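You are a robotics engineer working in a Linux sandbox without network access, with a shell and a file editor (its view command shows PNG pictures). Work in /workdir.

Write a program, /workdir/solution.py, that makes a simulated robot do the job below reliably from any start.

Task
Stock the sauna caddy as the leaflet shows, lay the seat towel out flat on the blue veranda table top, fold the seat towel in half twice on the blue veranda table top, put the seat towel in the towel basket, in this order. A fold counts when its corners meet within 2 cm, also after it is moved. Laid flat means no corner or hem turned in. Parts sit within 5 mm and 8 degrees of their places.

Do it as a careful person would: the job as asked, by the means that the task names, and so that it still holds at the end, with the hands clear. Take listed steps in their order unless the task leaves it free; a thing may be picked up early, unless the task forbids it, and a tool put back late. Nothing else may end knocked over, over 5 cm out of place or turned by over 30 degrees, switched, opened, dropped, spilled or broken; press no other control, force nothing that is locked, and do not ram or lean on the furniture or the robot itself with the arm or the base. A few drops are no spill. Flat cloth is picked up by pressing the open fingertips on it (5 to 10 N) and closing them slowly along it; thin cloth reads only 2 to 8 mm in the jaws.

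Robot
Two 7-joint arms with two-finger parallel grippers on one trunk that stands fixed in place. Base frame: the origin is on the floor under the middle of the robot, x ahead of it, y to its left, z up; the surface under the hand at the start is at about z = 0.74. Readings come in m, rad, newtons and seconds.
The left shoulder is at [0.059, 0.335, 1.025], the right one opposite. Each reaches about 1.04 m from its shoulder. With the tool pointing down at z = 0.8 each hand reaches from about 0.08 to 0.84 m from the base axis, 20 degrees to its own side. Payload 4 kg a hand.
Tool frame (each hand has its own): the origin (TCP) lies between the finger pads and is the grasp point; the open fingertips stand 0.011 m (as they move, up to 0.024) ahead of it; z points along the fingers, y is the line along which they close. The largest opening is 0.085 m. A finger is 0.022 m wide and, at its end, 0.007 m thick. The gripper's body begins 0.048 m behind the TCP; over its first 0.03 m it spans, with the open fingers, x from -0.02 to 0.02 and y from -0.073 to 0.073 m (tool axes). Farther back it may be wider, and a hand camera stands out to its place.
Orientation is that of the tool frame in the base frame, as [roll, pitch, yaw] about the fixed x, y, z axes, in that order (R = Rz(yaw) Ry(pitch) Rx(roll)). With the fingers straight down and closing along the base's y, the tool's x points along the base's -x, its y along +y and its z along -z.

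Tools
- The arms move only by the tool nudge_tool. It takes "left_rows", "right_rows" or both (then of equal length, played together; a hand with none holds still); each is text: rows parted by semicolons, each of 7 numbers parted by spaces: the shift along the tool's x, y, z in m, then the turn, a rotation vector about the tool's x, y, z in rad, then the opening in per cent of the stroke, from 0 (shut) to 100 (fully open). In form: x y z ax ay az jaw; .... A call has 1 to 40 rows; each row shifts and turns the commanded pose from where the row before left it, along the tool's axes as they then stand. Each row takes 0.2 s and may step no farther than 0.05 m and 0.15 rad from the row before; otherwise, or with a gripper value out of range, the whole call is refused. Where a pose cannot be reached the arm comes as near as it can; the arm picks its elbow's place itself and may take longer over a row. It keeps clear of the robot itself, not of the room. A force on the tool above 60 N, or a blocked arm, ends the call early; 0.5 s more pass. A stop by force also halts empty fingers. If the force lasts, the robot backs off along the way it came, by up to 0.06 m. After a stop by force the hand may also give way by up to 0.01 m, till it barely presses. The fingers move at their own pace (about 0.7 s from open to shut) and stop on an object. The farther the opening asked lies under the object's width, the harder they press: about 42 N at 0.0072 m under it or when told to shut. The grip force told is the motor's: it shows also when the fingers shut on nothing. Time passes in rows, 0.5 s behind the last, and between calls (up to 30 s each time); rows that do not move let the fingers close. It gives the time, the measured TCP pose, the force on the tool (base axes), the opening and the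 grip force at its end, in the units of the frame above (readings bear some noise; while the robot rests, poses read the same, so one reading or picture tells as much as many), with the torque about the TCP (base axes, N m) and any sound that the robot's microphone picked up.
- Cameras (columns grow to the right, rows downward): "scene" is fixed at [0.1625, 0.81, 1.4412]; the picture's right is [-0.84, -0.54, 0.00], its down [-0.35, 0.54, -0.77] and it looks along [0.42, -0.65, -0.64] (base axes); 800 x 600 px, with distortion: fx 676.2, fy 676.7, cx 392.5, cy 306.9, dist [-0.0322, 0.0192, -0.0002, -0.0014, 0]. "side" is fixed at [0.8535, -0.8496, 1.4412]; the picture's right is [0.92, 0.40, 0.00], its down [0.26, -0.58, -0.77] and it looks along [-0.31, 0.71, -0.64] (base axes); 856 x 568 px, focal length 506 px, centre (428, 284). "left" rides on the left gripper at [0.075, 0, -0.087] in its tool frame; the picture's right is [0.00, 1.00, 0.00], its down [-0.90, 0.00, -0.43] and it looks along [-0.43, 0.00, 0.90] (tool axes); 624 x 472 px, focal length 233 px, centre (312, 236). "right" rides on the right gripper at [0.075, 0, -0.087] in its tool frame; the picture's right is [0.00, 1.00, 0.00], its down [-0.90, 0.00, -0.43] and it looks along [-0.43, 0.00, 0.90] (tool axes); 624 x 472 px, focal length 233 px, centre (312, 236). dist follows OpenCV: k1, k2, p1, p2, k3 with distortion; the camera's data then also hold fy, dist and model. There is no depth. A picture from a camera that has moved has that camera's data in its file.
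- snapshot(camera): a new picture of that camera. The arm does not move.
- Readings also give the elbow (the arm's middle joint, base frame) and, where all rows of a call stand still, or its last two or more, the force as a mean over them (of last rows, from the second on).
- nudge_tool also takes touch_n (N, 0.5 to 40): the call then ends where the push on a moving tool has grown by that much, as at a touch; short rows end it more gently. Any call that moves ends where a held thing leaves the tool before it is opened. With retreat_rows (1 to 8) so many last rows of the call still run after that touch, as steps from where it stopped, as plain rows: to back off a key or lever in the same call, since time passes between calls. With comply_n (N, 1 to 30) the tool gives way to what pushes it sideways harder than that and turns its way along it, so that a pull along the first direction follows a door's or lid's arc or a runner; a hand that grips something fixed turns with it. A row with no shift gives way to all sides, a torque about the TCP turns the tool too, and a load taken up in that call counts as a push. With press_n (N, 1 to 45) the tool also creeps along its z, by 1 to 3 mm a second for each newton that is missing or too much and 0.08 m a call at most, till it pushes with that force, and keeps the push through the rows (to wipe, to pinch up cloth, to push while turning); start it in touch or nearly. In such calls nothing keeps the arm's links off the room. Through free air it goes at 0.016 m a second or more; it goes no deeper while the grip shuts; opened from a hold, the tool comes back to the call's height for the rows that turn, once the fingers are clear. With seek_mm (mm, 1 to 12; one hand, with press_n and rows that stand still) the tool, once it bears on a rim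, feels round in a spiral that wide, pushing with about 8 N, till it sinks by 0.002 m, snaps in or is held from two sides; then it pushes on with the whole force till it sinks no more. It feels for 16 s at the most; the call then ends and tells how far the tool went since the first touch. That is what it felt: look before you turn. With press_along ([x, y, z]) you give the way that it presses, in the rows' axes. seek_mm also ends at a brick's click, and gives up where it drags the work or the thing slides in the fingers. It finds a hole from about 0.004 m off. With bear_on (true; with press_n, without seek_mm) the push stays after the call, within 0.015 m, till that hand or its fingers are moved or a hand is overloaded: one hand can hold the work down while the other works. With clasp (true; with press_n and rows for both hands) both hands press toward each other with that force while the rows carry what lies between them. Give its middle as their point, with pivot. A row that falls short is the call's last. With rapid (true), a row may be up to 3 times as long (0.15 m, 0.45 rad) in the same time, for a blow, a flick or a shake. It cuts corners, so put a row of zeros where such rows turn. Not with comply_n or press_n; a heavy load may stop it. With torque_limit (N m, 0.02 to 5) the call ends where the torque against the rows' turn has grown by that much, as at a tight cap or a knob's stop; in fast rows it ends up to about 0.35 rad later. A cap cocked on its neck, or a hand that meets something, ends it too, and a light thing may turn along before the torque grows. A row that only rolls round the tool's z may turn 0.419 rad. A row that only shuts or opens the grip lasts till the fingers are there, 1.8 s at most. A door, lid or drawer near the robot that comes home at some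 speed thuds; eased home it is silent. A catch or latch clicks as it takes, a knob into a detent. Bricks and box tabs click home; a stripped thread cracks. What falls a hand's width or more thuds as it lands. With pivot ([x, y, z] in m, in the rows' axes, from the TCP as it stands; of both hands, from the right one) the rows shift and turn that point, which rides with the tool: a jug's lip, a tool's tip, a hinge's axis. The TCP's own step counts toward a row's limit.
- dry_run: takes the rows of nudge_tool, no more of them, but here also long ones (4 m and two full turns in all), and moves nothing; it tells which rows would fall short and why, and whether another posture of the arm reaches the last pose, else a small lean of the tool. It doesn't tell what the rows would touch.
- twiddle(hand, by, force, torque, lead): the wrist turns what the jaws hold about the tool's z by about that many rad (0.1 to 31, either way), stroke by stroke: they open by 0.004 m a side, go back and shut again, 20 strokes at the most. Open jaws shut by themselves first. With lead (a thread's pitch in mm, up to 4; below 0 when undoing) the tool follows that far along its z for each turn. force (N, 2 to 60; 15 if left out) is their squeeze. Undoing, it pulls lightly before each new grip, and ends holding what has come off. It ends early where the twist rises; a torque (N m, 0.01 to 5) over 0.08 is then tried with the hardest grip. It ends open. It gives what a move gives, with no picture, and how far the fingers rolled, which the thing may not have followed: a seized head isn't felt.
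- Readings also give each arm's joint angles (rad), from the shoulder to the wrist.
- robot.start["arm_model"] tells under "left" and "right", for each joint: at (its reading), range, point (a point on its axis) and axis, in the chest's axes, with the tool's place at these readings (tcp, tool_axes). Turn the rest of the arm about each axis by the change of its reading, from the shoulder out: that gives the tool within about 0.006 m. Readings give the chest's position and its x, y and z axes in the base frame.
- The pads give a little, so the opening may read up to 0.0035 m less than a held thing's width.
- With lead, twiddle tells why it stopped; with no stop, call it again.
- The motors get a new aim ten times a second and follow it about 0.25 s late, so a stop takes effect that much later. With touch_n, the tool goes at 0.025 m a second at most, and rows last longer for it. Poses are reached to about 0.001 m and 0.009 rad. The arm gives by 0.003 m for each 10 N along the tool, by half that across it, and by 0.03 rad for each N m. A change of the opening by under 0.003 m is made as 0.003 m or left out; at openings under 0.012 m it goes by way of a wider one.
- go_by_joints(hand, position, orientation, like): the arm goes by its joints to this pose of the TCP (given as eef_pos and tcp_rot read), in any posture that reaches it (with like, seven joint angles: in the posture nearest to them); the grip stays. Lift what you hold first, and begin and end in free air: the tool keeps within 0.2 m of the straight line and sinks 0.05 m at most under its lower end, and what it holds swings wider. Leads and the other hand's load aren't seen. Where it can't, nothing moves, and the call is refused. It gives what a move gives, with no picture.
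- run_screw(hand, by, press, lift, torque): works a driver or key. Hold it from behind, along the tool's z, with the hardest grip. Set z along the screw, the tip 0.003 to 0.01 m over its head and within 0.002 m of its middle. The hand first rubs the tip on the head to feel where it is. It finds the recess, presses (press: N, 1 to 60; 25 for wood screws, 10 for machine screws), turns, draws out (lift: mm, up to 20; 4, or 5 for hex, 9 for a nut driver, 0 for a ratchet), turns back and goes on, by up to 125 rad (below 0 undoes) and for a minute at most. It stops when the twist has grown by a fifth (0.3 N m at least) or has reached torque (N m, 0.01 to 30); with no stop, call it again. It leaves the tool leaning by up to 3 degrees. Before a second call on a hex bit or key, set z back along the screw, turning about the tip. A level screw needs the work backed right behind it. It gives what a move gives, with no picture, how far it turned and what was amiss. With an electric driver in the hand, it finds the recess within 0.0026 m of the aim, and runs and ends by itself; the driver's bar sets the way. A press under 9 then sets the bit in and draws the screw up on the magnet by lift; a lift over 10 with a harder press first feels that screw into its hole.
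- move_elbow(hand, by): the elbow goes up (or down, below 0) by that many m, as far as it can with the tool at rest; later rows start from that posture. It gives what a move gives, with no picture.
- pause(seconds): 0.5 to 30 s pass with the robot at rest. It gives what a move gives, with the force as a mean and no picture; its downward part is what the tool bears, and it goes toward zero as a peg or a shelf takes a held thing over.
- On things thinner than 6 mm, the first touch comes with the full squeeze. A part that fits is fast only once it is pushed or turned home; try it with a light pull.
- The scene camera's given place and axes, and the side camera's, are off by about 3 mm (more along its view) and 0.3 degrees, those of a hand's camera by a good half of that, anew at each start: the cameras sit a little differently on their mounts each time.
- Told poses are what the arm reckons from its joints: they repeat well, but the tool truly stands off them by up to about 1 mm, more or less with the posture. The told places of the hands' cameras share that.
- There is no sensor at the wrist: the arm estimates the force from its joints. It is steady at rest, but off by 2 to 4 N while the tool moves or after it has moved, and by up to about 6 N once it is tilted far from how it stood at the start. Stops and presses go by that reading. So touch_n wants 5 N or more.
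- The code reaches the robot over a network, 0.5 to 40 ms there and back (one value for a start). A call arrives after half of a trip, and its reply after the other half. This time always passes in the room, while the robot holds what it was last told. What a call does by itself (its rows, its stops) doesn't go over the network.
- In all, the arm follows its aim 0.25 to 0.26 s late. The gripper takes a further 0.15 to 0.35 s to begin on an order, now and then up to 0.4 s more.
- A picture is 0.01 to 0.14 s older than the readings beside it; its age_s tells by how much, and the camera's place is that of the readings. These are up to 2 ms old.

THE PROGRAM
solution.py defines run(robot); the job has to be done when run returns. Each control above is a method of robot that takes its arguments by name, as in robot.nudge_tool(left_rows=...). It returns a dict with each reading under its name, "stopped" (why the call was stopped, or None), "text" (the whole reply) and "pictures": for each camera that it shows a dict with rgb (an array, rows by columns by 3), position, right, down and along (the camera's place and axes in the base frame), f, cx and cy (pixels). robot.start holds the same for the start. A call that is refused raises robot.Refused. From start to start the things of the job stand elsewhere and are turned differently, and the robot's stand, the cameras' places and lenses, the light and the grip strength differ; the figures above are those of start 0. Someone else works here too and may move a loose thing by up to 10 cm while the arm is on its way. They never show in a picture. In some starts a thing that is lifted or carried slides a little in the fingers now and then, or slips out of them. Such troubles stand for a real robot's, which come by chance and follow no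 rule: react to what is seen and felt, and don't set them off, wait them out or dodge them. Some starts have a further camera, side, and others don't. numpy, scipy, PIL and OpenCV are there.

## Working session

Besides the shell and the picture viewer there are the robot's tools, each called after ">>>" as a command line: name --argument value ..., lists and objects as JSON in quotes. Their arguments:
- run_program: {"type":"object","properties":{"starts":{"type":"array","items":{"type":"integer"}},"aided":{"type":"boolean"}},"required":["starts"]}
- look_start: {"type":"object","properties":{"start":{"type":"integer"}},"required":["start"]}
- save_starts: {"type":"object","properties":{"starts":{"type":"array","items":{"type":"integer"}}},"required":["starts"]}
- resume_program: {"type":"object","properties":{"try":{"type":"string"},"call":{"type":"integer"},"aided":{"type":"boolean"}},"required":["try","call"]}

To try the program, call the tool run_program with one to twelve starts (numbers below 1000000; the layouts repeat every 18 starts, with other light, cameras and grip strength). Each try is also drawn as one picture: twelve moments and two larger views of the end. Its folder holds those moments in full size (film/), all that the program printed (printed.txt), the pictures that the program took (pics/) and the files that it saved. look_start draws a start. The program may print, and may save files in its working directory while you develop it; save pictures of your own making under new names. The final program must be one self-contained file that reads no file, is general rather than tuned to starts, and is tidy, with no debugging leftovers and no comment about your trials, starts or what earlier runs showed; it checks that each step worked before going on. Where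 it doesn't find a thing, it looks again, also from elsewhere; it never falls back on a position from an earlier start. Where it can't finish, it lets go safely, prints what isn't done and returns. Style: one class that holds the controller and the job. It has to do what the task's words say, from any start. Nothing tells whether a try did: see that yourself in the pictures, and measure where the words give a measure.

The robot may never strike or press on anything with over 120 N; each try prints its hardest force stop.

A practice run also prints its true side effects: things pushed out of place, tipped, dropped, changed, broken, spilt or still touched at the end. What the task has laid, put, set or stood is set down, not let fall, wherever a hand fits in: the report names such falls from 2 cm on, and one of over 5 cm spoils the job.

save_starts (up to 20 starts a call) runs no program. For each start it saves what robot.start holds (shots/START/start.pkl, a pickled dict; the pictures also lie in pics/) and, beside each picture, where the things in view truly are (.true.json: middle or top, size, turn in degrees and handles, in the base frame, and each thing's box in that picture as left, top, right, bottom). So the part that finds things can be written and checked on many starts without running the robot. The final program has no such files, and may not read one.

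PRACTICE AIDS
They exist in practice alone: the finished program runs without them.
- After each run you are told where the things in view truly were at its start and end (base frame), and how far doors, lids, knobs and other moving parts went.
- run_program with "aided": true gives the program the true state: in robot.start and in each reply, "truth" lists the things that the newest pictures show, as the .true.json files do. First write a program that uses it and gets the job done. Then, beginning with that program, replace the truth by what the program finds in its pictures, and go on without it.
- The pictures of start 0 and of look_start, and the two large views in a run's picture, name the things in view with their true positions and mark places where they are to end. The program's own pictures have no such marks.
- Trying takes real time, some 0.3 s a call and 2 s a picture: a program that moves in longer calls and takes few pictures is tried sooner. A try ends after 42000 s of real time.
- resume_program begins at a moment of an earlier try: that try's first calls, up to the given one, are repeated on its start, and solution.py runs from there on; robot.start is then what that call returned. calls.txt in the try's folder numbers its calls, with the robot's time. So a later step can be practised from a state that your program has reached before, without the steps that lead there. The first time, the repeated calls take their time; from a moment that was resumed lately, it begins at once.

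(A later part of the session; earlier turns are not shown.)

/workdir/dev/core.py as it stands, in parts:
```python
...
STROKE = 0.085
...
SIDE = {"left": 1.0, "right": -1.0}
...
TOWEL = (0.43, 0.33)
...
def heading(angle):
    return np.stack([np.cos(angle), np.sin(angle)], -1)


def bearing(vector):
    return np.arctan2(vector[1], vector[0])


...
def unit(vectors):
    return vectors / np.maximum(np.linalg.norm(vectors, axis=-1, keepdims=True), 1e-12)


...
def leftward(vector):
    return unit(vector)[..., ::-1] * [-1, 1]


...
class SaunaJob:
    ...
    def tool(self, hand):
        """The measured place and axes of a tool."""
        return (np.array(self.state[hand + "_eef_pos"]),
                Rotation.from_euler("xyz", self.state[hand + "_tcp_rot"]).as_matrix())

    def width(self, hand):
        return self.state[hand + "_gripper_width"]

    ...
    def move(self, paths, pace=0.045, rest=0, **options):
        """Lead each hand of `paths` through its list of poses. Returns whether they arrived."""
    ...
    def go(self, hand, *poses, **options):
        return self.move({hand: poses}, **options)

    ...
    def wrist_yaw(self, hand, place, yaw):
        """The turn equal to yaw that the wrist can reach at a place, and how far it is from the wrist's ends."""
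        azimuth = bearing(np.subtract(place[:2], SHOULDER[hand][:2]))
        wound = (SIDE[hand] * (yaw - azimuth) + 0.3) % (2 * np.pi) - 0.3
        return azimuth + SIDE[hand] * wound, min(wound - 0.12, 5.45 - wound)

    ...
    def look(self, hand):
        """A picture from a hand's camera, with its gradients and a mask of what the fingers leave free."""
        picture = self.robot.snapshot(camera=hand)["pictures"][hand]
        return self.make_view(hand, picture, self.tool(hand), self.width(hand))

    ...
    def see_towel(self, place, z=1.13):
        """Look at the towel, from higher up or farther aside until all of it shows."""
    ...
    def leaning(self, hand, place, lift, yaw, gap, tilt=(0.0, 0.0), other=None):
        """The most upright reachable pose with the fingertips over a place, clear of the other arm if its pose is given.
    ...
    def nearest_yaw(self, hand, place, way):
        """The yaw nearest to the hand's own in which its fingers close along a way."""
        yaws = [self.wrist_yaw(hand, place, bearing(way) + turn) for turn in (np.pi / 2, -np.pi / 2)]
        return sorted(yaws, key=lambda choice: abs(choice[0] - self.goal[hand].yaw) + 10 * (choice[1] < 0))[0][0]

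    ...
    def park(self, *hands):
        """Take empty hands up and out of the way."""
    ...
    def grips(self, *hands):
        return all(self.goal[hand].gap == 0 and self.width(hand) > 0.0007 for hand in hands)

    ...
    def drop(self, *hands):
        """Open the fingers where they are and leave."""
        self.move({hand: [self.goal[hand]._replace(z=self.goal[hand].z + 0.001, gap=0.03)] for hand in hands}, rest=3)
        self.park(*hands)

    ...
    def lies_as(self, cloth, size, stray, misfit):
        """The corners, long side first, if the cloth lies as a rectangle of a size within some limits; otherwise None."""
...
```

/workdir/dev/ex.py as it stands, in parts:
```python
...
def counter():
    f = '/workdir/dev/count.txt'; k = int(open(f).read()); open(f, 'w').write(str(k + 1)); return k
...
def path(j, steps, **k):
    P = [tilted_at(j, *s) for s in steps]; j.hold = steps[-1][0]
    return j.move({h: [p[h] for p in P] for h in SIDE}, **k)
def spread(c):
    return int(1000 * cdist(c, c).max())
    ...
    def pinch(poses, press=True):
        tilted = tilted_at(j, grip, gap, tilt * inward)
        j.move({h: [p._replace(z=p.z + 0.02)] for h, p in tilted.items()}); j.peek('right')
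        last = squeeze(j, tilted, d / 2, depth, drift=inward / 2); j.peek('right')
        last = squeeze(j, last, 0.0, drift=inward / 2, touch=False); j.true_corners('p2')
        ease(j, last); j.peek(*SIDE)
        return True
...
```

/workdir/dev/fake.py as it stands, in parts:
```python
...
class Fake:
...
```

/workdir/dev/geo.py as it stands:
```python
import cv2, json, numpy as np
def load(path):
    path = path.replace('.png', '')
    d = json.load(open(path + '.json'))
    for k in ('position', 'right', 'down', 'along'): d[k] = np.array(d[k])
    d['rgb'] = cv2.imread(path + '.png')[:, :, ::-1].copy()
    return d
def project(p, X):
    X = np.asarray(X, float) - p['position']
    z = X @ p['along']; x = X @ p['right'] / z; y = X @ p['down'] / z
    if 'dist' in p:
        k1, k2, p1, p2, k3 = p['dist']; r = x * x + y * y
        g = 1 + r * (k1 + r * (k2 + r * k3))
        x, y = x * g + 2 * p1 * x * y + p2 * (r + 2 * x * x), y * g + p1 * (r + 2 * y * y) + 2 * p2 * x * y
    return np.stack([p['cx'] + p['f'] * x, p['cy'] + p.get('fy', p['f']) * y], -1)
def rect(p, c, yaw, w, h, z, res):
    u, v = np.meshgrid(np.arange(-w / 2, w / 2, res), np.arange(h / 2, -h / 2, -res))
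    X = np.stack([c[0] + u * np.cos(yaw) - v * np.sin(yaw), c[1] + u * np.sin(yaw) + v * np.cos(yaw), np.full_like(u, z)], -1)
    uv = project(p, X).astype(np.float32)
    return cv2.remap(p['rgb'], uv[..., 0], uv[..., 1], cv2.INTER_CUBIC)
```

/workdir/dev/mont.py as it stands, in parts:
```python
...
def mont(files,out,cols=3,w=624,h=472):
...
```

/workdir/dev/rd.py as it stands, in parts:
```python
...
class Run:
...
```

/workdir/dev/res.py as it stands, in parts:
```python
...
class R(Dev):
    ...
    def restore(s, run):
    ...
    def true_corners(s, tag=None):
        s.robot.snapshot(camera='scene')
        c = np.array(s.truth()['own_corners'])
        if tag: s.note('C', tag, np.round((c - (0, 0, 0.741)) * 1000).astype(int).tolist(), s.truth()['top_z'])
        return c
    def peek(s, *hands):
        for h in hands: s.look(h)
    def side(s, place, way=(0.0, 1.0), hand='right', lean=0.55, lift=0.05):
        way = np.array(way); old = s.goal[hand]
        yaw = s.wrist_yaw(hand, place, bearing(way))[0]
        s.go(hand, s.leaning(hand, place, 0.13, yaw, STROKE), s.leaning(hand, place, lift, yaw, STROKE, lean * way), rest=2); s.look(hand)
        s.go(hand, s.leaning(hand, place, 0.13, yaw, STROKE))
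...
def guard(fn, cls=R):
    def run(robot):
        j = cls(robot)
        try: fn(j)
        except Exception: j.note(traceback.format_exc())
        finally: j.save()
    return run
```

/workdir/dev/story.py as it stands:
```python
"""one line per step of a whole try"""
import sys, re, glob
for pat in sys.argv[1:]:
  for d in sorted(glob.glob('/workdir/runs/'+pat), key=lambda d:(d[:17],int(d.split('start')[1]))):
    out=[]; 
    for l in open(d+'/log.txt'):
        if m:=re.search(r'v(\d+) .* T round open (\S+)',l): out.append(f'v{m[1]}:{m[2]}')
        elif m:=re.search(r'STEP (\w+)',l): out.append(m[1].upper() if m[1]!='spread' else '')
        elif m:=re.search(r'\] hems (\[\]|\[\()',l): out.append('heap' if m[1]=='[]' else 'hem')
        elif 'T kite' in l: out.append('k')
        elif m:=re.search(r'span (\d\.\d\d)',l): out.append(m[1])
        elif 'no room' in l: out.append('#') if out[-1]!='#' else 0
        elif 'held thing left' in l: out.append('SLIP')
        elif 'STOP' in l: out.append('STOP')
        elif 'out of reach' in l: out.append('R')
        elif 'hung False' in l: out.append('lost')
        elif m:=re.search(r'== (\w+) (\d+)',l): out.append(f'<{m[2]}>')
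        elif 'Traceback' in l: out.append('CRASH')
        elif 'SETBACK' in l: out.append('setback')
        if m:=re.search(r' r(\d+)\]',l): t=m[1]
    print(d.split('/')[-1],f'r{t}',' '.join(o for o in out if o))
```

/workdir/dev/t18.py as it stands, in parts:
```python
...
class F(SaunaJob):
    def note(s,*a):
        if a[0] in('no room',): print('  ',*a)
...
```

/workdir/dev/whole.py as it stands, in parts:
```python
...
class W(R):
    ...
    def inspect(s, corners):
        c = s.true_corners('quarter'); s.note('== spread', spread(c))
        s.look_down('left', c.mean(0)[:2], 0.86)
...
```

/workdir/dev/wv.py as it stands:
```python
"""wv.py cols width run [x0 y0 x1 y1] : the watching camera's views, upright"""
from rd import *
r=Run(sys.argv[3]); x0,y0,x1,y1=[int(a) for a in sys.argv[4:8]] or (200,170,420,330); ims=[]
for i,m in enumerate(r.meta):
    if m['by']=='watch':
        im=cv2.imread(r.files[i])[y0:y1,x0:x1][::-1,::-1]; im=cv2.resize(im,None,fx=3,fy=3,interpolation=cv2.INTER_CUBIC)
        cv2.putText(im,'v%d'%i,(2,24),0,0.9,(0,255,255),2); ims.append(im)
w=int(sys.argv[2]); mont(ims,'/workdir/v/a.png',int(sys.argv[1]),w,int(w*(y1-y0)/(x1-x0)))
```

```bash
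cd /workdir && grep -H -E "C (quarter|pinched|rim|in|stowed|hung)|STEP (second|stow|turn|first)|shut|eased" runs/056_start{0,2,3,16}/log.txt 2>/dev/null | awk -F'log.txt:' '{print substr($1,10,7), $2}' | grep -A12 "STEP second" | cut -c1-150 | head -70; python dev/story.py '056*'
```

```text
start0/ [293 v72 t528 r936] STEP second
start0/ [300 v72 t553 r971] shut [(0.0071, [0.9, -1.7, 7.6]), (0.0019, [0.8, 2.0, 4.1])]
start0/ [301 v72 t556 r986] eased [0.0043, 0.0019]
start0/ [308 v75 t569 r1002] STEP second
start0/ [315 v75 t592 r1033] shut [(0.0053, [1.3, -0.4, 6.3]), (0.0019, [1.8, 2.0, 1.8])]
start0/ [316 v75 t594 r1042] eased [0.0053, 0.0019]
start0/ [330 v78 t625 r1083] shut [(0.0025, [-1.1, 0.9, 3.7]), (0.0059, [-0.7, 0.9, 5.2])]
start0/ [331 v78 t628 r1094] eased [0.0025, 0.0025]
start0/ [335 v80 t633 r1115] C hung [[436, -202, 227], [441, -249, 224], [769, -230, 247], [735, -202, 258]] 1.189
start0/ [350 v83 t667 r1170] shut [(0.0028, [-0.4, 1.4, 6.0]), (0.0015, [-1.5, 0.3, 3.8])]
start0/ [351 v83 t669 r1179] eased [0.0028, 0.0015]
start0/ [355 v85 t674 r1198] C hung [[421, 248, 420], [429, 249, 454], [755, 251, 418], [493, 186, 147]] 1.195
start0/ [370 v88 t706 r1255] shut [(0.0028, [-0.9, 1.7, 5.9]), (0.0053, [-0.1, 0.2, 5.1])]
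start0/ [371 v88 t708 r1266] eased [0.0028, 0.0015]
start0/ [375 v90 t714 r1293] C hung [[424, 248, 421], [435, 249, 449], [753, 249, 439], [496, 189, 153]] 1.19
start0/ [387 v93 t740 r1347] shut [(0.0025, [-0.4, 2.2, 7.8])]
--
start2/ [246 v64 t413 r689] STEP second
start2/ [253 v64 t437 r723] shut [(0.0061, [1.9, -2.1, 7.7]), (0.0051, [3.0, -0.7, 5.8])]
start2/ [254 v64 t439 r736] eased [0.0024, 0.0051]
start2/ [268 v67 t471 r777] shut [(0.008, [-0.4, -1.1, 8.0]), (0.0016, [1.6, 1.4, 4.5])]
start2/ [269 v67 t474 r790] eased [0.0024, 0.0016]
start2/ [273 v69 t479 r811] C hung [[361, 216, 127], [592, 255, 436], [292, 260, 449], [294, 260, 430]] 1.19
start2/ [288 v72 t511 r864] shut [(0.0024, [0.9, -1.3, 5.8]), (0.0064, [1.0, -1.4, 5.0])]
start2/ [289 v72 t514 r875] eased [0.0024, 0.0016]
start2/ [293 v74 t520 r896] C hung [[377, 202, 120], [596, 255, 443], [288, 260, 449], [301, 260, 428]] 1.19
start2/ [308 v77 t553 r950] shut [(0.0061, [-0.3, -1.0, 5.7]), (0.0056, [0.4, -3.0, 4.6])]
start2/ [309 v77 t556 r959] eased [0.0019, 0.0016]
start2/ [313 v79 t561 r980] C hung [[610, 254, 20], [597, 251, 446], [288, 260, 443], [291, 276, 18]] 1.187
start2/ [331 v83 t603 r1029] STEP first
--
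start2/ [351 v88 t638 r1097] STEP second
start2/ [358 v88 t660 r1130] shut [(0.008, [0.9, -0.4, 8.5]), (0.008, [3.2, -2.0, 7.7])]
start2/ [359 v88 t663 r1141] eased [0.0064, 0.0077]
start2/ [362 v90 t663 r1143] C pinched [[582, -53, 6], [566, -45, 43], [266, -53, 9], [269, -45, 5]] 0.784
start2/ [374 v93 t683 r1186] C quarter [[267, -59, 13], [258, -62, 0], [256, -51, 4], [259, -44, 2]] 0.763
start2/ [376 v94 t685 r1187] STEP turn -1.57 [-0.1903  0.1984]
start2/ [384 v95 t705 r1211] C quarter [[435, -73, 13], [432, -63, 0], [444, -61, 3], [450, -65, 1]] 0.763
start2/ [386 v96 t707 r1213] STEP stow
start2/ [390 v96 t718 r1235] shut [(0.0128, [1.1, -5.5, 10.0])]
start2/ [391 v96 t720 r1247] eased [0.0128]
start2/ [393 v97 t720 r1249] C pinched [[439, -63, 11], [435, -52, 0], [447, -51, 4], [453, -54, 2]] 0.777
start2/ [395 v97 t722 r1258] C rim [[429, -206, 10], [427, -190, 1], [438, -178, 4], [444, -181, 2]] 0.829
start2/ [398 v98 t725 r1270] C in [[441, -325, 13], [446, -306, 14], [459, -297, 24], [462, -298, 19]] 0.781
--
start3/ [291 v71 t542 r962] STEP second
start3/ [298 v71 t565 r995] shut [(0.0071, [1.9, -1.3, 6.2]), (0.0037, [2.5, -1.0, 5.6])]
start3/ [299 v71 t567 r1009] eased [0.0041, 0.0037]
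start3/ [302 v73 t567 r1011] C pinched [[643, 81, 22], [629, 98, 53], [358, 39, 0], [357, 69, 0]] 0.794
start3/ [317 v76 t599 r1080] shut [(0.0027, [0.7, 1.6, 8.1])]
start3/ [318 v76 t602 r1090] eased [0.0027]
start3/ [327 v78 t627 r1172] shut [(0.0027, [0.7, -0.1, 8.6])]
start3/ [328 v78 t629 r1181] eased [0.0027]
start3/ [348 v82 t678 r1281] shut [(0.0024, [1.1, 0.1, 5.0]), (0.0024, [-0.7, -1.3, 6.8])]
start3/ [349 v82 t681 r1291] eased [0.0024, 0.0024]
start3/ [353 v84 t688 r1319] C hung [[345, -126, 421], [352, -124, 25], [670, -138, 41], [646, -121, 443]] 1.192
start3/ [371 v88 t729 r1368] STEP first
start3/ [378 v88 t747 r1392] shut [(0.002, [0.1, -0.2, 9.8]), (0.0024, [0.7, -0.5, 4.0])]
--
start3/ [441 v104 t875 r1726] STEP second
start3/ [448 v104 t898 r1769] shut [(0.0065, [1.6, 0.2, 7.3]), (0.0082, [4.2, -0.6, 10.4])]
start3/ [449 v104 t900 r1786] eased [0.0044, 0.0061]
start3/ [452 v106 t900 r1789] C pinched [[342, 47, 18], [349, 80, 0], [636, 93, 38], [632, 84, 44]] 0.79
start3/ [464 v109 t921 r1853] C quarter [[334, 46, 5], [346, 79, 0], [329, 45, 22], [321, 50, 27]] 0.772
start3/ [466 v110 t923 r1856] STEP turn -1.61 [-0.0648  0.1703]
start16 [24 v8 t41 r69] shut 0.0499 20.0
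start16 [39 v12 t60 r85] shut 0.0508 19.1
start16 [54 v16 t80 r104] shut 0.0336 23.3
start16 [69 v20 t99 r120] shut 0.0336 23.7
start16 [84 v24 t117 r135] shut 0.0416 19.9
056_start0 r2684 v42:0.27 heap R k 0.31 k 0.41 v50:0.55 hem v55:0.96 hem v60:0.96 SMOOTH v61:0.99 hem v66:0.96 SMOOTH v67:0.98 FIRST v72:0.51 SECOND v75:0.5 SECOND v78:0.48 hem v83:0.5 hem v88:0.46 hem v93:0.46 heap k 0.28 k 0.25 k 0.32 v103:0.41 heap k 0.26 k 0.25 k 0.37 v113:0.6 hem v118:0.85 hem
056_start1 r1186 v42:0.27 heap R k 0.37 v48:0.42 hem v53:0.8 hem SLIP v56:0.78 hem v61:0.84 hem v64:0.84 hem v69:1.0 SMOOTH v70:1.0 hem v75:0.98 SMOOTH v76:0.98 hem SLIP v79:0.99 SMOOTH v80:1.0 hem v85:0.99 SMOOTH v86:0.99 hem v91:0.97 SMOOTH v92:0.99 hem
056_start2 r1285 v42:0.27 heap k 0.40 v48:0.47 hem v53:0.86 hem v58:0.99 SMOOTH v59:0.99 FIRST v64:0.51 SECOND v67:0.47 hem v72:0.51 hem v77:0.52 hem v82:0.97 SMOOTH v83:0.99 FIRST v88:0.5 SECOND v93:0.26 <20> TURN v95:0.26 <20> STOW R <36>
056_start3 r1856 v42:0.27 heap k 0.27 k SLIP 0.51 v48:0.25 heap k 0.50 v54:0.46 hem v59:0.83 hem v64:0.98 SMOOTH v66:0.99 FIRST v71:0.49 SECOND v76:0.28 heap k 0.50 v82:0.56 hem v87:0.96 SMOOTH v88:0.98 FIRST v93:0.5 hem v98:0.98 SMOOTH v99:0.99 FIRST v104:0.5 SECOND v109:0.27 <46> TURN
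056_start4 r1350 v42:0.27 heap k 0.36 k 0.42 v50:0.52 hem v55:0.82 hem v60:0.87 hem v65:0.85 hem v70:0.89 hem v75:0.91 hem v80:0.99 SMOOTH v81:1.0 FIRST v86:0.51 SECOND v91:0.28 <35> TURN v93:0.28 <35> STOW R <33>
056_start5 r1232 v42:0.27 heap k 0.31 k 0.50 v50:0.54 hem v55:0.79 hem v60:0.98 SMOOTH v62:0.2 heap k 0.45 v68:0.55 hem v73:0.98 SMOOTH v74:0.97 FIRST v79:0.49 SECOND v84:0.27 <57> TURN v86:0.27 <57> STOW R <59>
056_start6 r831 v42:0.27 heap k 0.50 v48:0.5 hem v53:0.9 hem v58:0.98 SMOOTH v59:0.98 FIRST v64:0.5 SECOND v69:0.28 <40> TURN v71:0.28 <39> STOW R <33>
056_start7 r1929 v42:0.27 heap k 0.34 k 0.38 v50:0.52 hem v55:0.71 hem v60:0.71 hem v65:0.98 SMOOTH v66:0.99 heap k 0.43 v72:0.47 heap k 0.49 v78:0.49 hem v83:0.87 hem v88:0.83 hem v93:0.84 hem v98:0.91 hem v103:0.84 hem v108:0.9 hem v113:0.84 hem v118:0.83 hem
056_start10 r1251 v42:0.24 heap k 0.45 v48:0.44 hem v53:0.86 hem v56:0.89 hem v59:0.92 SMOOTH v60:0.94 hem v63:0.95 SMOOTH v64:0.95 FIRST v69:0.5 hem v74:0.51 hem v79:0.99 SMOOTH v80:1.0 FIRST v85:0.5 hem v90:0.97 SMOOTH v91:0.99 FIRST v96:0.5 SECOND
056_start12 r1758 v42:0.27 heap k 0.48 v48:0.43 hem v53:0.95 SMOOTH v54:0.96 hem v59:0.96 SMOOTH v60:0.98 hem v65:0.99 SMOOTH v66:0.99 FIRST R lost v69:0.27 hem R v72:0.29 heap k 0.48 v78:0.41 heap k 0.45 v84:0.51 heap k 0.40 v90:0.44 hem v95:0.92 hem v100:0.99 SMOOTH v101:0.99 FIRST
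056_start15 r2419 SLIP setback v48:0.27 heap R k 0.35 k 0.38 v56:0.45 heap k 0.40 v62:0.5 heap k SLIP v66:0.27 heap k v70:0.2 heap R k 0.42 v76:0.62 hem # k 0.50 v82:0.56 hem v87:0.77 hem v92:0.92 hem v97:0.82 hem v102:0.85 hem v107:0.84 hem v112:0.78 hem v117:0.75 hem v122:0.78 hem v127:0.77 hem
056_start16 r1309 v42:0.27 heap k 0.38 v48:0.36 hem v53:0.71 hem v58:0.9 hem v63:0.88 hem v68:0.85 hem v73:0.88 hem v78:0.84 hem v83:0.99 SMOOTH v84:1.0 FIRST v89:0.51 SECOND v92:0.5 SECOND v97:0.29 <49> TURN v99:0.29 <49> STOW R <40>
```

```bash
cd /workdir && for s in 2 3 4 5 6 16; do echo s$s; grep -E "T round|C (quarter|pinched|down|stowed)|STEP (second|stow)|eased" runs/056_start$s/log.txt | tac | awk '/STEP second/{c++} {print} c==1 && /T round/{exit}' | tac | grep -v "STEP" | awk 'NR==1 || !/T round/' | sed -E 's/^\[[^]]*\] //; s/open [0-9.]+ top [0-9.]+//' | head -5; done
```

```text
s2
T round  [[0.605, -0.066, 0.741], [0.603, -0.071, 0.754], [0.271, -0.059, 0.749], [0.274, -0.051, 0.746]]
eased [0.0064, 0.0077]
C pinched [[582, -53, 6], [566, -45, 43], [266, -53, 9], [269, -45, 5]] 0.784
C down [[354, -38, 6], [339, -35, 43], [264, -52, 7], [267, -45, 5]] 0.784
C quarter [[267, -59, 13], [258, -62, 0], [256, -51, 4], [259, -44, 2]] 0.763
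s3
T round  [[0.332, 0.051, 0.759], [0.34, 0.083, 0.741], [0.659, 0.054, 0.744], [0.66, 0.059, 0.75]]
eased [0.0044, 0.0061]
C pinched [[342, 47, 18], [349, 80, 0], [636, 93, 38], [632, 84, 44]] 0.79
C down [[339, 49, 25], [346, 80, 0], [396, 94, 30], [408, 74, 46]] 0.793
C quarter [[334, 46, 5], [346, 79, 0], [329, 45, 22], [321, 50, 27]] 0.772
s4
T round  [[0.675, -0.001, 0.741], [0.667, -0.026, 0.742], [0.334, -0.025, 0.741], [0.34, -0.005, 0.743]]
eased [0.006, 0.0045]
C pinched [[638, 2, 4], [660, -1, 8], [341, -30, 0], [345, -9, 3]] 0.774
C down [[396, -3, 10], [410, -16, 4], [333, -33, 0], [339, -11, 1]] 0.777
C quarter [[334, -5, 20], [319, -34, 9], [321, -31, 0], [328, -10, 1]] 0.775
s5
T round  [[0.719, -0.028, 0.743], [0.685, 0.011, 0.755], [0.388, -0.042, 0.741], [0.386, -0.052, 0.752]]
eased [0.0034, 0.0061]
C pinched [[704, 10, 5], [658, 14, 17], [386, -44, 0], [385, -54, 11]] 0.785
C down [[472, -37, 11], [429, -22, 22], [381, -44, 0], [379, -54, 11]] 0.784
C quarter [[370, -72, 0], [404, -26, 4], [376, -45, 0], [373, -57, 6]] 0.778
s6
T round  [[0.283, -0.038, 0.742], [0.286, -0.048, 0.741], [0.619, -0.051, 0.741], [0.617, -0.029, 0.741]]
eased [0.0059, 0.0029]
C pinched [[285, -45, 1], [289, -55, 0], [578, -29, 52], [573, -20, 17]] 0.793
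C down [[286, -46, 2], [290, -57, 0], [361, -27, 53], [346, -17, 24]] 0.794
C quarter [[287, -45, 0], [291, -56, 0], [256, -39, 7], [290, -22, 20]] 0.777
s16
T round  [[0.595, -0.057, 0.741], [0.598, -0.051, 0.756], [0.274, -0.071, 0.751], [0.266, -0.023, 0.741]]
eased [0.0028, 0.0055]
C pinched [[561, -56, 9], [573, -43, 18], [275, -72, 9], [266, -23, 0]] 0.774
C down [[324, -56, 9], [344, -37, 9], [269, -71, 8], [262, -22, 0]] 0.781
C quarter [[272, -60, 16], [241, -59, 0], [272, -70, 3], [260, -22, 0]] 0.769
```

```bash
cd /workdir && grep " C " runs/048_start11/log.txt | sed -E 's/^\[[0-9]* //; s/ t[0-9]+ r[0-9]+\]//' | head -20; echo; grep " C " runs/049_start11/log.txt | sed -E 's/^\[[0-9]* //; s/ t[0-9]+ r[0-9]+\]//'; python dev/wv.py 4 390 049_start11
```

```text
v-1 C half [[324, -54, 1], [326, -56, 16], [653, -54, 19], [660, -50, 7]] 0.76
v0 C (3, 0.3) [[328, -54, 0], [330, -53, 20], [653, -54, 19], [660, -50, 7]] 0.761
v1 C (12, 12) [[336, -54, 12], [347, -52, 31], [653, -54, 19], [660, -50, 7]] 0.772
v2 C (27, 25) [[326, -55, 0], [358, -34, 27], [653, -54, 19], [660, -50, 7]] 0.768
v3 C (48, 32) [[326, -55, 0], [329, -55, 20], [653, -54, 19], [660, -50, 7]] 0.761
v4 C back [[326, -55, 0], [329, -55, 20], [653, -54, 19], [660, -50, 7]] 0.761
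v5 C straddle [[326, -55, 0], [326, -59, 12], [653, -54, 19], [660, -50, 7]] 0.76
v6 C shut [[327, -56, 0], [363, -29, 8], [653, -54, 19], [660, -50, 7]] 0.76
v7 C up [[327, -56, 0], [341, -47, 26], [653, -54, 19], [660, -50, 7]] 0.767

v-1 C half [[324, -54, 1], [326, -56, 16], [653, -54, 19], [660, -50, 7]] 0.76
v0 C (12, 11) [[335, -53, 11], [343, -51, 30]]
v1 C (20, 11) [[345, -52, 15], [369, -39, 31]]
v2 C (30, 11) [[362, -50, 15], [386, -34, 7]]
v3 C (40, 11) [[372, -50, 13], [395, -35, 3]]
v4 C (12, 11) [[341, -54, 13], [362, -44, 35]]
v5 C (20, 7) [[348, -56, 12], [377, -38, 30]]
v6 C (30, 4) [[363, -56, 9], [397, -32, 11]]
v7 C (40, 3) [[377, -52, 8], [406, -33, 20]]
v8 C (10, 6) [[345, -53, 16], [376, -28, 30]]
v9 C (20, 6) [[357, -54, 18], [390, -26, 15]]
v10 C (30, 6) [[368, -54, 18], [403, -26, 18]]
v11 C (40, 6) [[376, -49, 22], [413, -23, 23]]
v12 C (10, 0.3) [[348, -55, 8], [363, -41, 36]]
v13 C (20, 0.3) [[360, -53, 9], [379, -36, 36]]
v14 C (30, 0.3) [[369, -52, 10], [392, -30, 35]]
v15 C (40, 0.3) [[379, -51, 10], [397, -40, 36]]
```

View /workdir/v/a.png

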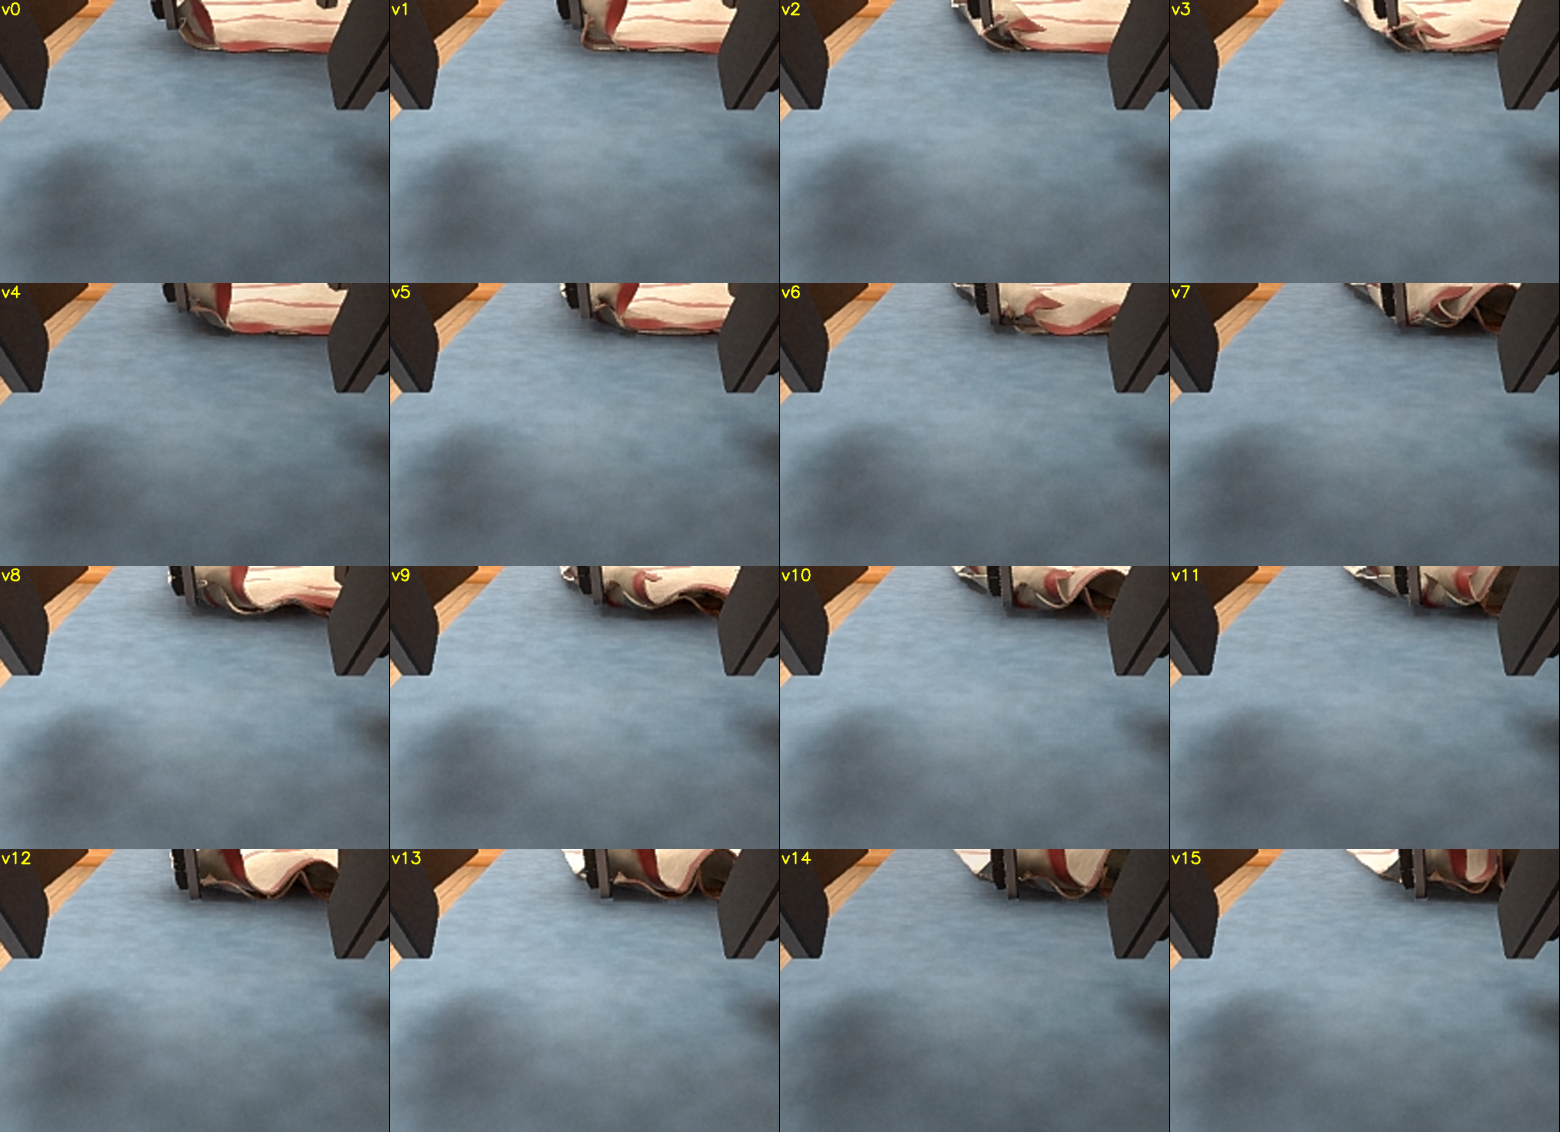

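```bash
cd /workdir && cat > dev/mb.py <<'E'
"""multi-bite experiments"""
from ex import *
HALF = (TOWEL[1], TOWEL[0] / 2)
class W(R):
    def watch(s): s.look('right')
    def pad(s, hand, edge, inward, yaw, along, lift, gap, tilt):
        """The pose whose outer fingertip is some way inside an edge."""
        return s.leaning(hand, edge + (along + gap / 2 * np.sqrt(1 - tilt ** 2)) * inward, lift, yaw, gap, tilt * inward)
def main(j):
    j.restore('012_start11'); k = counter()
    c = j.true_corners('half')[0][:2]; inward = np.array([1.0, 0])
    j.park(*SIDE); way = np.array([0, 1.0])
    for inset, legs in VARIANTS[k]:
        place = c + (0.025, inset - 0.125)
        yaw = j.wrist_yaw('right', place, bearing(way))[0]
        j.go('right', j.leaning('right', place, 0.1, yaw, STROKE), j.leaning('right', place, 0.02, yaw, STROKE, 0.55 * way), rest=1)
        edge = c + (0.0, inset)
        at = lambda a, h, g, t=0.13: j.pad('left', edge, inward, np.pi / 2, a / 1000, dz + h / 1000, g / 1000, t)
        dz = 0.0
        j.go('left', at(-12, 100, 80), at(-12, 15, 80), rest=1)
        j.go('left', at(-12, -6, 80), touch_n=6); dz = j.tool('left')[0][2] - at(-12, 0, 80).z; j.note('dz', dz)
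        for leg in legs:
            if leg[0] == 'shut':
                _, (a0, h0, g0), (a1, h1) = leg
                gaps = np.linspace(g0, 0, 8); late = np.r_[gaps[0], gaps]; share = 1 - late / g0
                j.go('left', *(at(a0 + s * (a1 - a0), h0 + s * (h1 - h0), l, 0.0)._replace(gap=g / 1000) for s, l, g in zip(share, late, np.r_[gaps, 0])), rest=3)
            else:
                j.go('left', *(at(*p) for p in leg), pace=0.005, rest=2)
            j.watch(); j.peek('left'); j.note('leg', leg[-1], j.width('left'))
        j.true_corners('end')
        j.go('left', at(10, 5, 0, 0), at(10, 5, 0, 0)._replace(gap=0.04), rest=3); j.go('left', at(-5, 60, 40, 0)); j.watch()
VARIANTS = [[(0.08, [[(5, 0.3, 80), (9, 6, 80), (14, 11, 80)], [(22, 12, 80)], [(30, 12, 80)], [(-8, 12, 80)],
                     [(-8, 30, 80), (-8, 30, 40, 0), (-8, 6, 40, 0)], ['shut', (-8, 6, 40), (16, 11)], [(25, 40, 0, 0)]])]]
run = guard(main, W)
E
echo 0 > dev/count.txt; cat > solution.py <<'E'
import sys; sys.path.insert(0, '/workdir/dev')
from mb import run
E
cat > dev/both.py <<'E'
"""both.py cols width run : watcher's views (upright) and peeks, in order"""
from rd import *
ims=[]
for a in sys.argv[3:]:
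    d,_,idx=a.partition(':'); r=Run(d)
    for i in [int(i) for i in idx.split(',')] if idx else range(len(r.meta)):
        m=r.meta[i]; im=cv2.imread(r.files[i])
        if m['by'] in ('watch','side'): im=im[245:375,222:402][::-1,::-1]
        elif m['by']=='peek': im=im[205:335,222:402]
        else: continue
        im=cv2.resize(im,None,fx=3,fy=3,interpolation=cv2.INTER_CUBIC); im=np.clip(255*(im/255)**0.7,0,255).astype(np.uint8)
        cv2.putText(im,'v%d %.1f'%(i,1000*m['gap']),(2,24),0,0.9,(0,255,255),2); ims.append(im)
w=int(sys.argv[2]); mont(ims,'/workdir/v/a.png',int(sys.argv[1]),w,int(w*130/180))
E
cat > /tmp/f2.py <<'E'
import sys,os,importlib; sys.path.insert(0,'/workdir/dev'); os.chdir('/tmp')
from fake import *
import res
res.R.true_corners=lambda s,*a: np.array([[324,-54,741],[326,-56,756],[653,-54,760],[660,-50,747]])/1000
res.R.save=lambda s:None
k=open('/workdir/dev/count.txt').read()
m=importlib.import_module(sys.argv[1]); m.run(Fake())
open('/workdir/dev/count.txt','w').write(k)
print(open('log.txt').read()[-1500:]); os._exit(0)
E
python -u /tmp/f2.py mb
```

```text
[0 v-1 t0 r0] calibrated [0.5185 0.432  4.7348] 1 [0.7416 0.1548 0.2183 0.5557 1.5992 0.9539]
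[0 v-1 t0 r0] leaflet [ 0.7348  0.2318 -0.0935]
[0 v-1 t0 r0] front 0.27400000000000013 basket [ 0.5363 -0.4247 -0.4135]
[0 v-1 t0 r0] site [0.49  0.025]
[0 v-1 t0 r0] STOCKED
[5 v-1 t0 r0] dz -0.0059974012203235505
[8 v1 t0 r0] leg (14, 11, 80) 0.07998499999999999
[11 v3 t0 r0] leg (22, 12, 80) 0.07998499999999999
[14 v5 t0 r0] leg (30, 12, 80) 0.07998499999999999
[17 v7 t0 r0] leg (-8, 12, 80) 0.07998499999999999
[20 v9 t0 r0] leg (-8, 6, 40, 0) 0.040035
[23 v11 t0 r0] leg (16, 11) 0.005
[26 v13 t0 r0] leg (25, 40, 0, 0) 0.005
```

>>> resume_program --try "033_start11" --call 248 --aided true

```text
start 11: the program ran to its end; ended at 469 s after 31 calls; force stops 0; side effects: none; picture: runs/058_start11/film.png
truly, at the start (base frame, m): sauna caddy middle [0.518, 0.431, 0.751], turned -89.0 degrees; brown scent bottle middle [0.473, 0.252, 0.785], turned -10.0 degrees; green scent bottle middle [0.456, 0.054, 0.785], turned 76.0 degrees; grey scent bottle middle [0.583, 0.138, 0.785], turned 20.0 degrees; foot balm pot middle [0.299, 0.191, 0.766], turned 135.0 degrees; round yellow soap middle [0.364, 0.019, 0.758], turned -65.0 degrees; round bath brush middle [0.482, 0.181, 0.773], turned -59.0 degrees; berry cordial can middle [0.591, 0.212, 0.786], turned 46.0 degrees; berry cordial can middle [0.641, -0.006, 0.786], turned 26.0 degrees; seat towel middle [0.446, -0.115, 0.759], its own corners [[0.456, -0.01, 0.741], [0.511, -0.158, 0.741], [0.392, -0.23, 0.742], [0.347, -0.063, 0.756]], 27% lying open; blue veranda table top top [0.62, -0.05, 0.74], turned -90.0 degrees; towel basket top [0.538, -0.43, 0.745], turned -114.0 degrees; towel basket middle [0.538, -0.43, 0.76], turned -114.0 degrees; sauna caddy leaflet middle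 [0.83, 0.223, 0.873], turned -95.0 degrees
truly, at the end (base frame, m): sauna caddy middle [0.518, 0.431, 0.751], turned -89.0 degrees; brown scent bottle middle [0.561, 0.468, 0.793], turned -92.0 degrees; green scent bottle middle [0.563, 0.397, 0.793], turned 136.0 degrees; grey scent bottle middle [0.483, 0.466, 0.793], turned 19.0 degrees; foot balm pot middle [0.484, 0.395, 0.774], turned 135.0 degrees; round yellow soap middle [0.405, 0.463, 0.766], turned -65.0 degrees; round bath brush middle [0.407, 0.393, 0.781], turned -59.0 degrees; berry cordial can middle [0.639, 0.399, 0.794], turned 39.0 degrees; berry cordial can middle [0.637, 0.47, 0.794], turned 25.0 degrees; seat towel middle [0.49, 0.046, 0.743], its own corners [[0.324, -0.054, 0.741], [0.328, -0.057, 0.758], [0.653, -0.054, 0.76], [0.66, -0.05, 0.748]], 49% lying open; blue veranda table top top [0.62, -0.05, 0.74], turned -90.0 degrees; towel basket top [0.538, -0.43, 0.745], turned -114.0 degrees; towel basket middle [0.538, -0.43, 0.76], turned -114.0 degrees
```

```bash
cd /workdir && tail -n +6 runs/058_start11/log.txt; python dev/both.py 4 390 058_start11
```

```text
[1 v-1 t429 r1] C half [[324, -54, 1], [326, -56, 16], [653, -54, 19], [660, -50, 7]] 0.76
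[6 v-1 t447 r17] dz 0.0003670932594687093
[9 v1 t451 r28] leg (14, 11, 80) 0.0803
[12 v3 t452 r34] leg (22, 12, 80) 0.0803
[15 v5 t454 r39] leg (30, 12, 80) 0.0803
[18 v7 t456 r46] leg (-8, 12, 80) 0.0803
[21 v9 t460 r51] leg (-8, 6, 40, 0) 0.0403
[24 v11 t463 r61] leg (16, 11) 0.0
[27 v13 t466 r65] leg (25, 40, 0, 0) 0.0
[28 v13 t466 r66] C end [[324, -54, 0], [327, -57, 16], [653, -54, 19], [660, -50, 7]] 0.76
```

View /workdir/v/a.png

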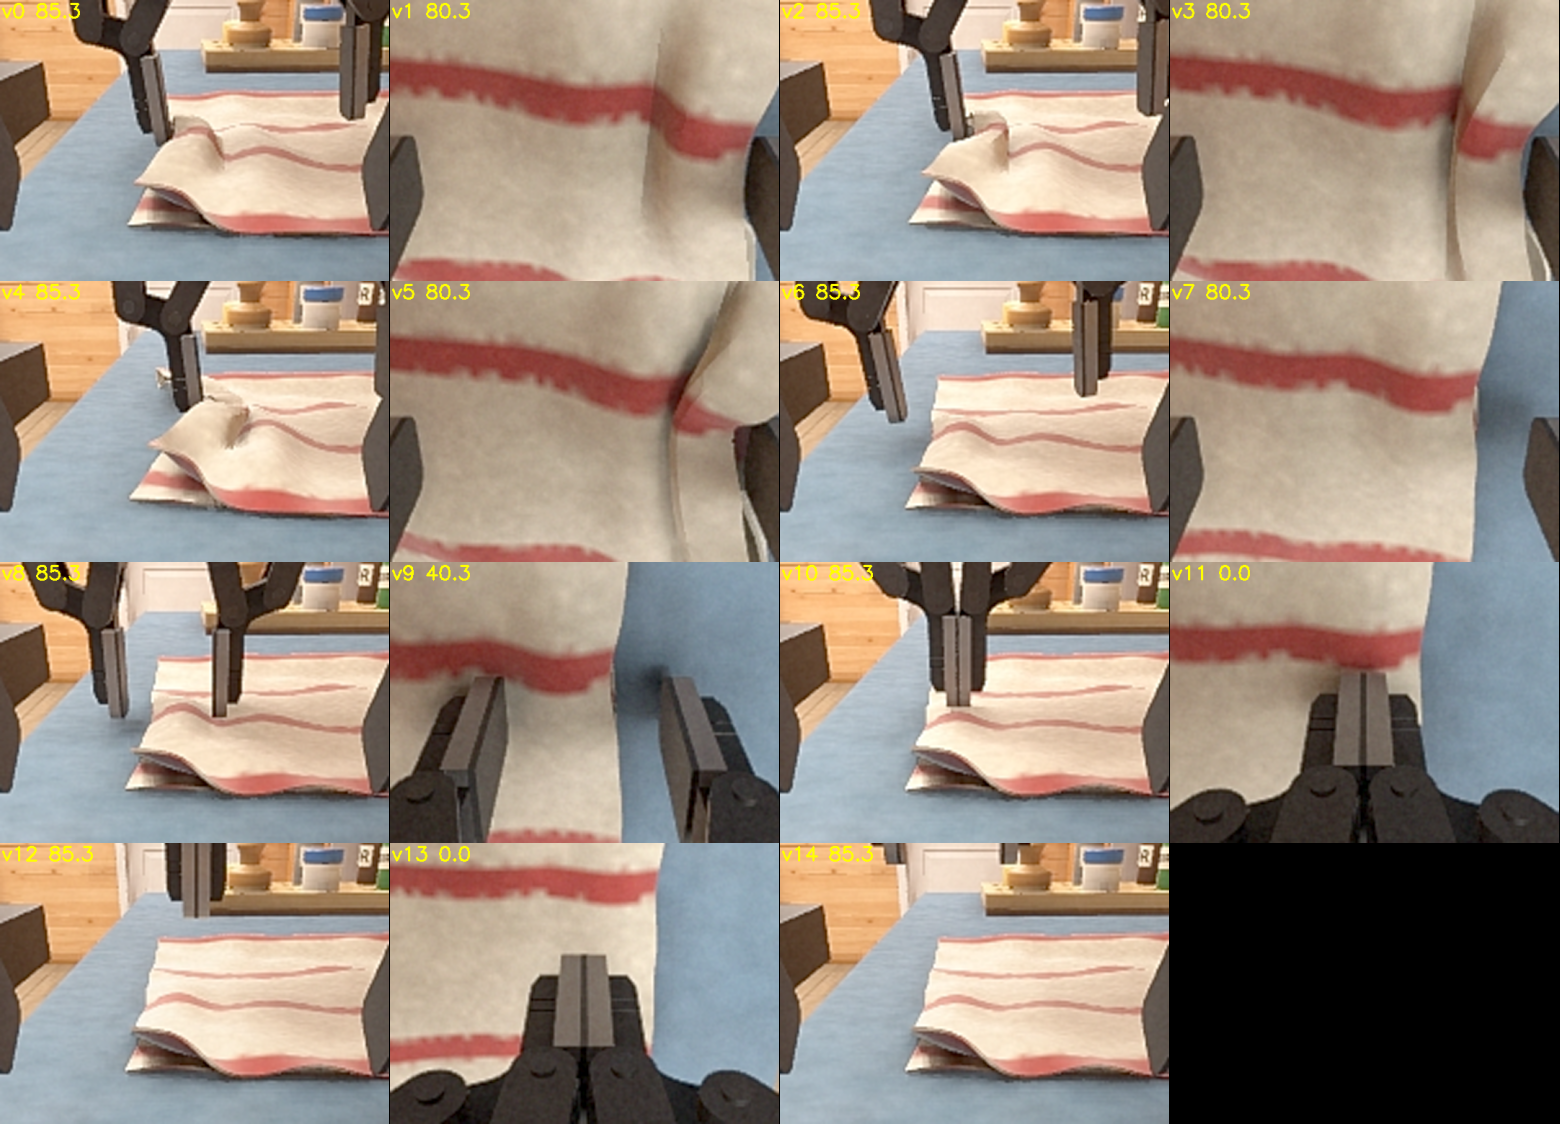

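```bash
cd /workdir; sed -n 30,82p dev/ex.py | grep -A12 "^def spread\|^def quarter"; cat > dev/o2.py <<'E'
"""order II experiments"""
from ex import *
STRIP = (TOWEL[0], TOWEL[1] / 2)
class O(R):
    def edges(s, corners, way):
        """The rear and the front edge along a way, each from its right end to its left."""
        pairs = np.split(corners[np.argsort(corners @ way)], 2)
        return np.array([pair[np.argsort(pair @ leftward(way))] for pair in pairs])

    def fold(s, grips, depth, least, skim):
        """grips: for each hand, a point of the moving edge and its goal."""
        gap = depth + 0.012
        ways = {hand: unit(goal - edge) for hand, (edge, goal) in grips.items()}
        yaws = {hand: s.nearest_yaw(hand, (edge + goal) / 2, ways[hand]) for hand, (edge, goal) in grips.items()}
        def at(hand, share, along, lift, tilt, gap=0.0):
            edge, goal = grips[hand]
            return s.leaning(hand, edge + share * (goal - edge) + along * ways[hand], lift, yaws[hand], gap, tilt * ways[hand])
        def lead(*points, **options):
            return s.move({hand: [at(hand, *point) for point in points] for hand in grips}, **options)
        flap = np.mean([np.linalg.norm(goal - edge) for edge, goal in grips.values()]) / 2 - depth
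        s.park(*SIDE)
        lead(*((0, depth - gap / 2, lift, 0.05, gap) for lift in (0.12, 0.025)), rest=1)
        if not (s.pinch({hand: at(hand, 0, depth - gap / 2, 0.0, 0.05, gap) for hand in grips}, unit(sum(ways.values())))
                and min(map(s.width, grips)) > least):
            return s.drop(*grips)
        s.true_corners('pinched')
        lead(*((0.5, -flap * np.cos(swing), 0.85 * flap * np.sin(swing), s.LEAN2 * max(0.0, swing - 1.2) / 1.1) for swing in np.arange(0.5, 2.4, 0.3)), pace=0.03, rest=1)
        s.true_corners('arc')
        lead((1, -depth - 0.012, 0.035, s.LEAN2), (1, -depth, skim - 0.006, s.LEAN2), pace=0.015, rest=1)
        s.true_corners('down'); s.peek(*grips)
        lead((1, 0.012 - depth, skim - 0.006, s.LEAN2, 0.028), rest=3)
        s.peek(*grips)
        lead((1, 0.0, skim, s.LEAN2, 0.028), pace=0.012)
        s.peek(*grips)
        lead((1, 0.01, 0.13, 0.0, 0.028))
        s.true_corners('left')
        if s.IRON:
            lead((1, -0.08, 0.06, 0.0), (1, -0.08, skim, 0.0), (1, -0.08, skim - s.IRON, 0.0))
            s.peek(*grips)
            lead((1, 0.02, skim - s.IRON, 0.0), pace=0.02)
            lead((1, 0.02, 0.13, 0.0))
            s.true_corners('ironed')
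        s.park(*SIDE)
        return True

    def fold_first(s, corners):
        moving, goal = s.edges(corners, heading(np.pi))
        point = lambda edge, share: edge[0] + share * (edge[1] - edge[0])
        share = s.INSET1 / TOWEL[0]
        return s.fold({hand: (point(moving, at), point(goal, at) + (-s.OVER1, -s.SKEW)) for hand, at in (('left', share), ('right', 1 - share))}, s.DEPTH1, 0.0007, s.SKIM1)

    def fold_second(s, corners):
        moving, goal = s.edges(corners, heading(-np.pi / 2))
        point = lambda edge: edge[0] + s.INSET2 * unit(edge[1] - edge[0])
        return s.fold({'left': (point(moving), point(goal) + (s.ASIDE, -s.OVER2))}, s.DEPTH2, 0.0027, s.SKIM2)

def main(j):
    j.restore('012_start11'); k = counter(); v = VARIANTS[k % len(VARIANTS)]
    j.__dict__.update(BASE); j.__dict__.update(v); j.note('VAR', v)
    if j.FIRST:
        corners = j.lies_as(j.see_towel(j.site), TOWEL, 0.03, 0.04); j.true_corners('flat')
        j.IRON = j.IRON1; j.fold_first(corners)
    corners = j.lies_as(j.see_towel(j.site + (-0.08, 0.0), 1.13), STRIP, 0.03, 0.04); j.true_corners('half'); j.note('HALF at call', j.robot.n)
    if not j.SECOND: return
    j.IRON = j.IRON2; j.fold_second(corners)
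    corners = j.lies_as(j.see_towel(j.site + (-0.08, -0.1), 1.0), np.array(TOWEL) / 2, 0.03, 0.04); j.note('== spread', spread(j.true_corners('quarter')))
    c = j.edges(corners, heading(-np.pi / 2))[1][0]
    j.park('left'); j.side(c + (0.02, -0.06), lift=0.03); j.park('right')
BASE = dict(FIRST=True, SECOND=True, LEAN2=0.5, DEPTH1=0.045, INSET1=0.06, OVER1=0.0, SKEW=0.005, SKIM1=0.016, IRON1=0.0095,
            DEPTH2=0.046, INSET2=0.075, OVER2=0.0, ASIDE=0.0, SKIM2=0.02, IRON2=0.0)
VARIANTS = [dict()]
run = guard(main, O)
E
echo 0 > dev/count.txt; cat > solution.py <<'E'
import sys; sys.path.insert(0, '/workdir/dev')
from o2 import run
E
cat > /tmp/f2.py <<'E'
import sys,os,importlib; sys.path.insert(0,'/workdir/dev'); os.chdir('/tmp')
from fake import *
import res
res.R.true_corners=lambda s,*a: np.array([[324,-54,741],[326,-56,756],[653,-54,760],[660,-50,747]])/1000
res.R.save=lambda s:None
res.R.see_towel=lambda s,p,z=1: np.array(p)
res.R.lies_as=lambda s,p,size,*a: np.roll(p+SQUARE*np.array(size)[::-1],-1,0)
k=open('/workdir/dev/count.txt').read()
m=importlib.import_module(sys.argv[1]); m.run(Fake())
open('/workdir/dev/count.txt','w').write(k)
print(''.join(open('log.txt').readlines()[5:])[-1800:]); os._exit(0)
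E
python -u /tmp/f2.py o2
```

```text
def spread(c):
    return int(1000 * cdist(c, c).max())
def quarter(j, tag):
    corners = j.lies_as(j.see_towel(j.site, 1.0), np.array(TOWEL) / 2, 0.06, 0.07); j.note('==', tag, spread(j.true_corners(tag))); return corners
def edge_pinch(j, a, b, inward, d, tilt, inset=0.014, beyond=0.012, depth=0.0035):
    """a: right end, b: left end"""
    way = unit(b - a); gap = d + beyond; mid = (d - beyond) / 2 * inward
    grip = hold_between(*raised([b - inset * way + mid, a + inset * way + mid], 0.0))
    j.note('twist', j.choose_twist([grip], gap), j.twist)
    def pinch(poses, press=True):
        tilted = tilted_at(j, grip, gap, tilt * inward)
        j.move({h: [p._replace(z=p.z + 0.02)] for h, p in tilted.items()}); j.peek('right')
        last = squeeze(j, tilted, d / 2, depth, drift=inward / 2); j.peek('right')
        last = squeeze(j, last, 0.0, drift=inward / 2, touch=False); j.true_corners('p2')
        ease(j, last); j.peek(*SIDE)
[0 v-1 t0 r0] VAR {}
[3 v-1 t0 r0] touch left [ 0.639  0.18   0.761  1.586 -0.     0.05   0.057] -0.006
[4 v-1 t0 r0] touch right [ 0.639 -0.13   0.761 -1.556 -0.    -0.05   0.057] -0.006
[5 v-1 t0 r0] shut [(0.005, [0.0, 0.0, 0.0]), (0.005, [0.0, 0.0, 0.0])]
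[6 v-1 t0 r0] eased [0.005, 0.005]
[25 v9 t0 r0] HALF at call 25
[28 v9 t0 r0] touch left [ 0.402  0.224  0.761  0.     0.    -0.05   0.058] -0.006
[29 v9 t0 r0] shut [(0.005, [0.0, 0.0, 0.0])]
[30 v9 t0 r0] eased [0.005]
[40 v13 t0 r0] == spread 336
```

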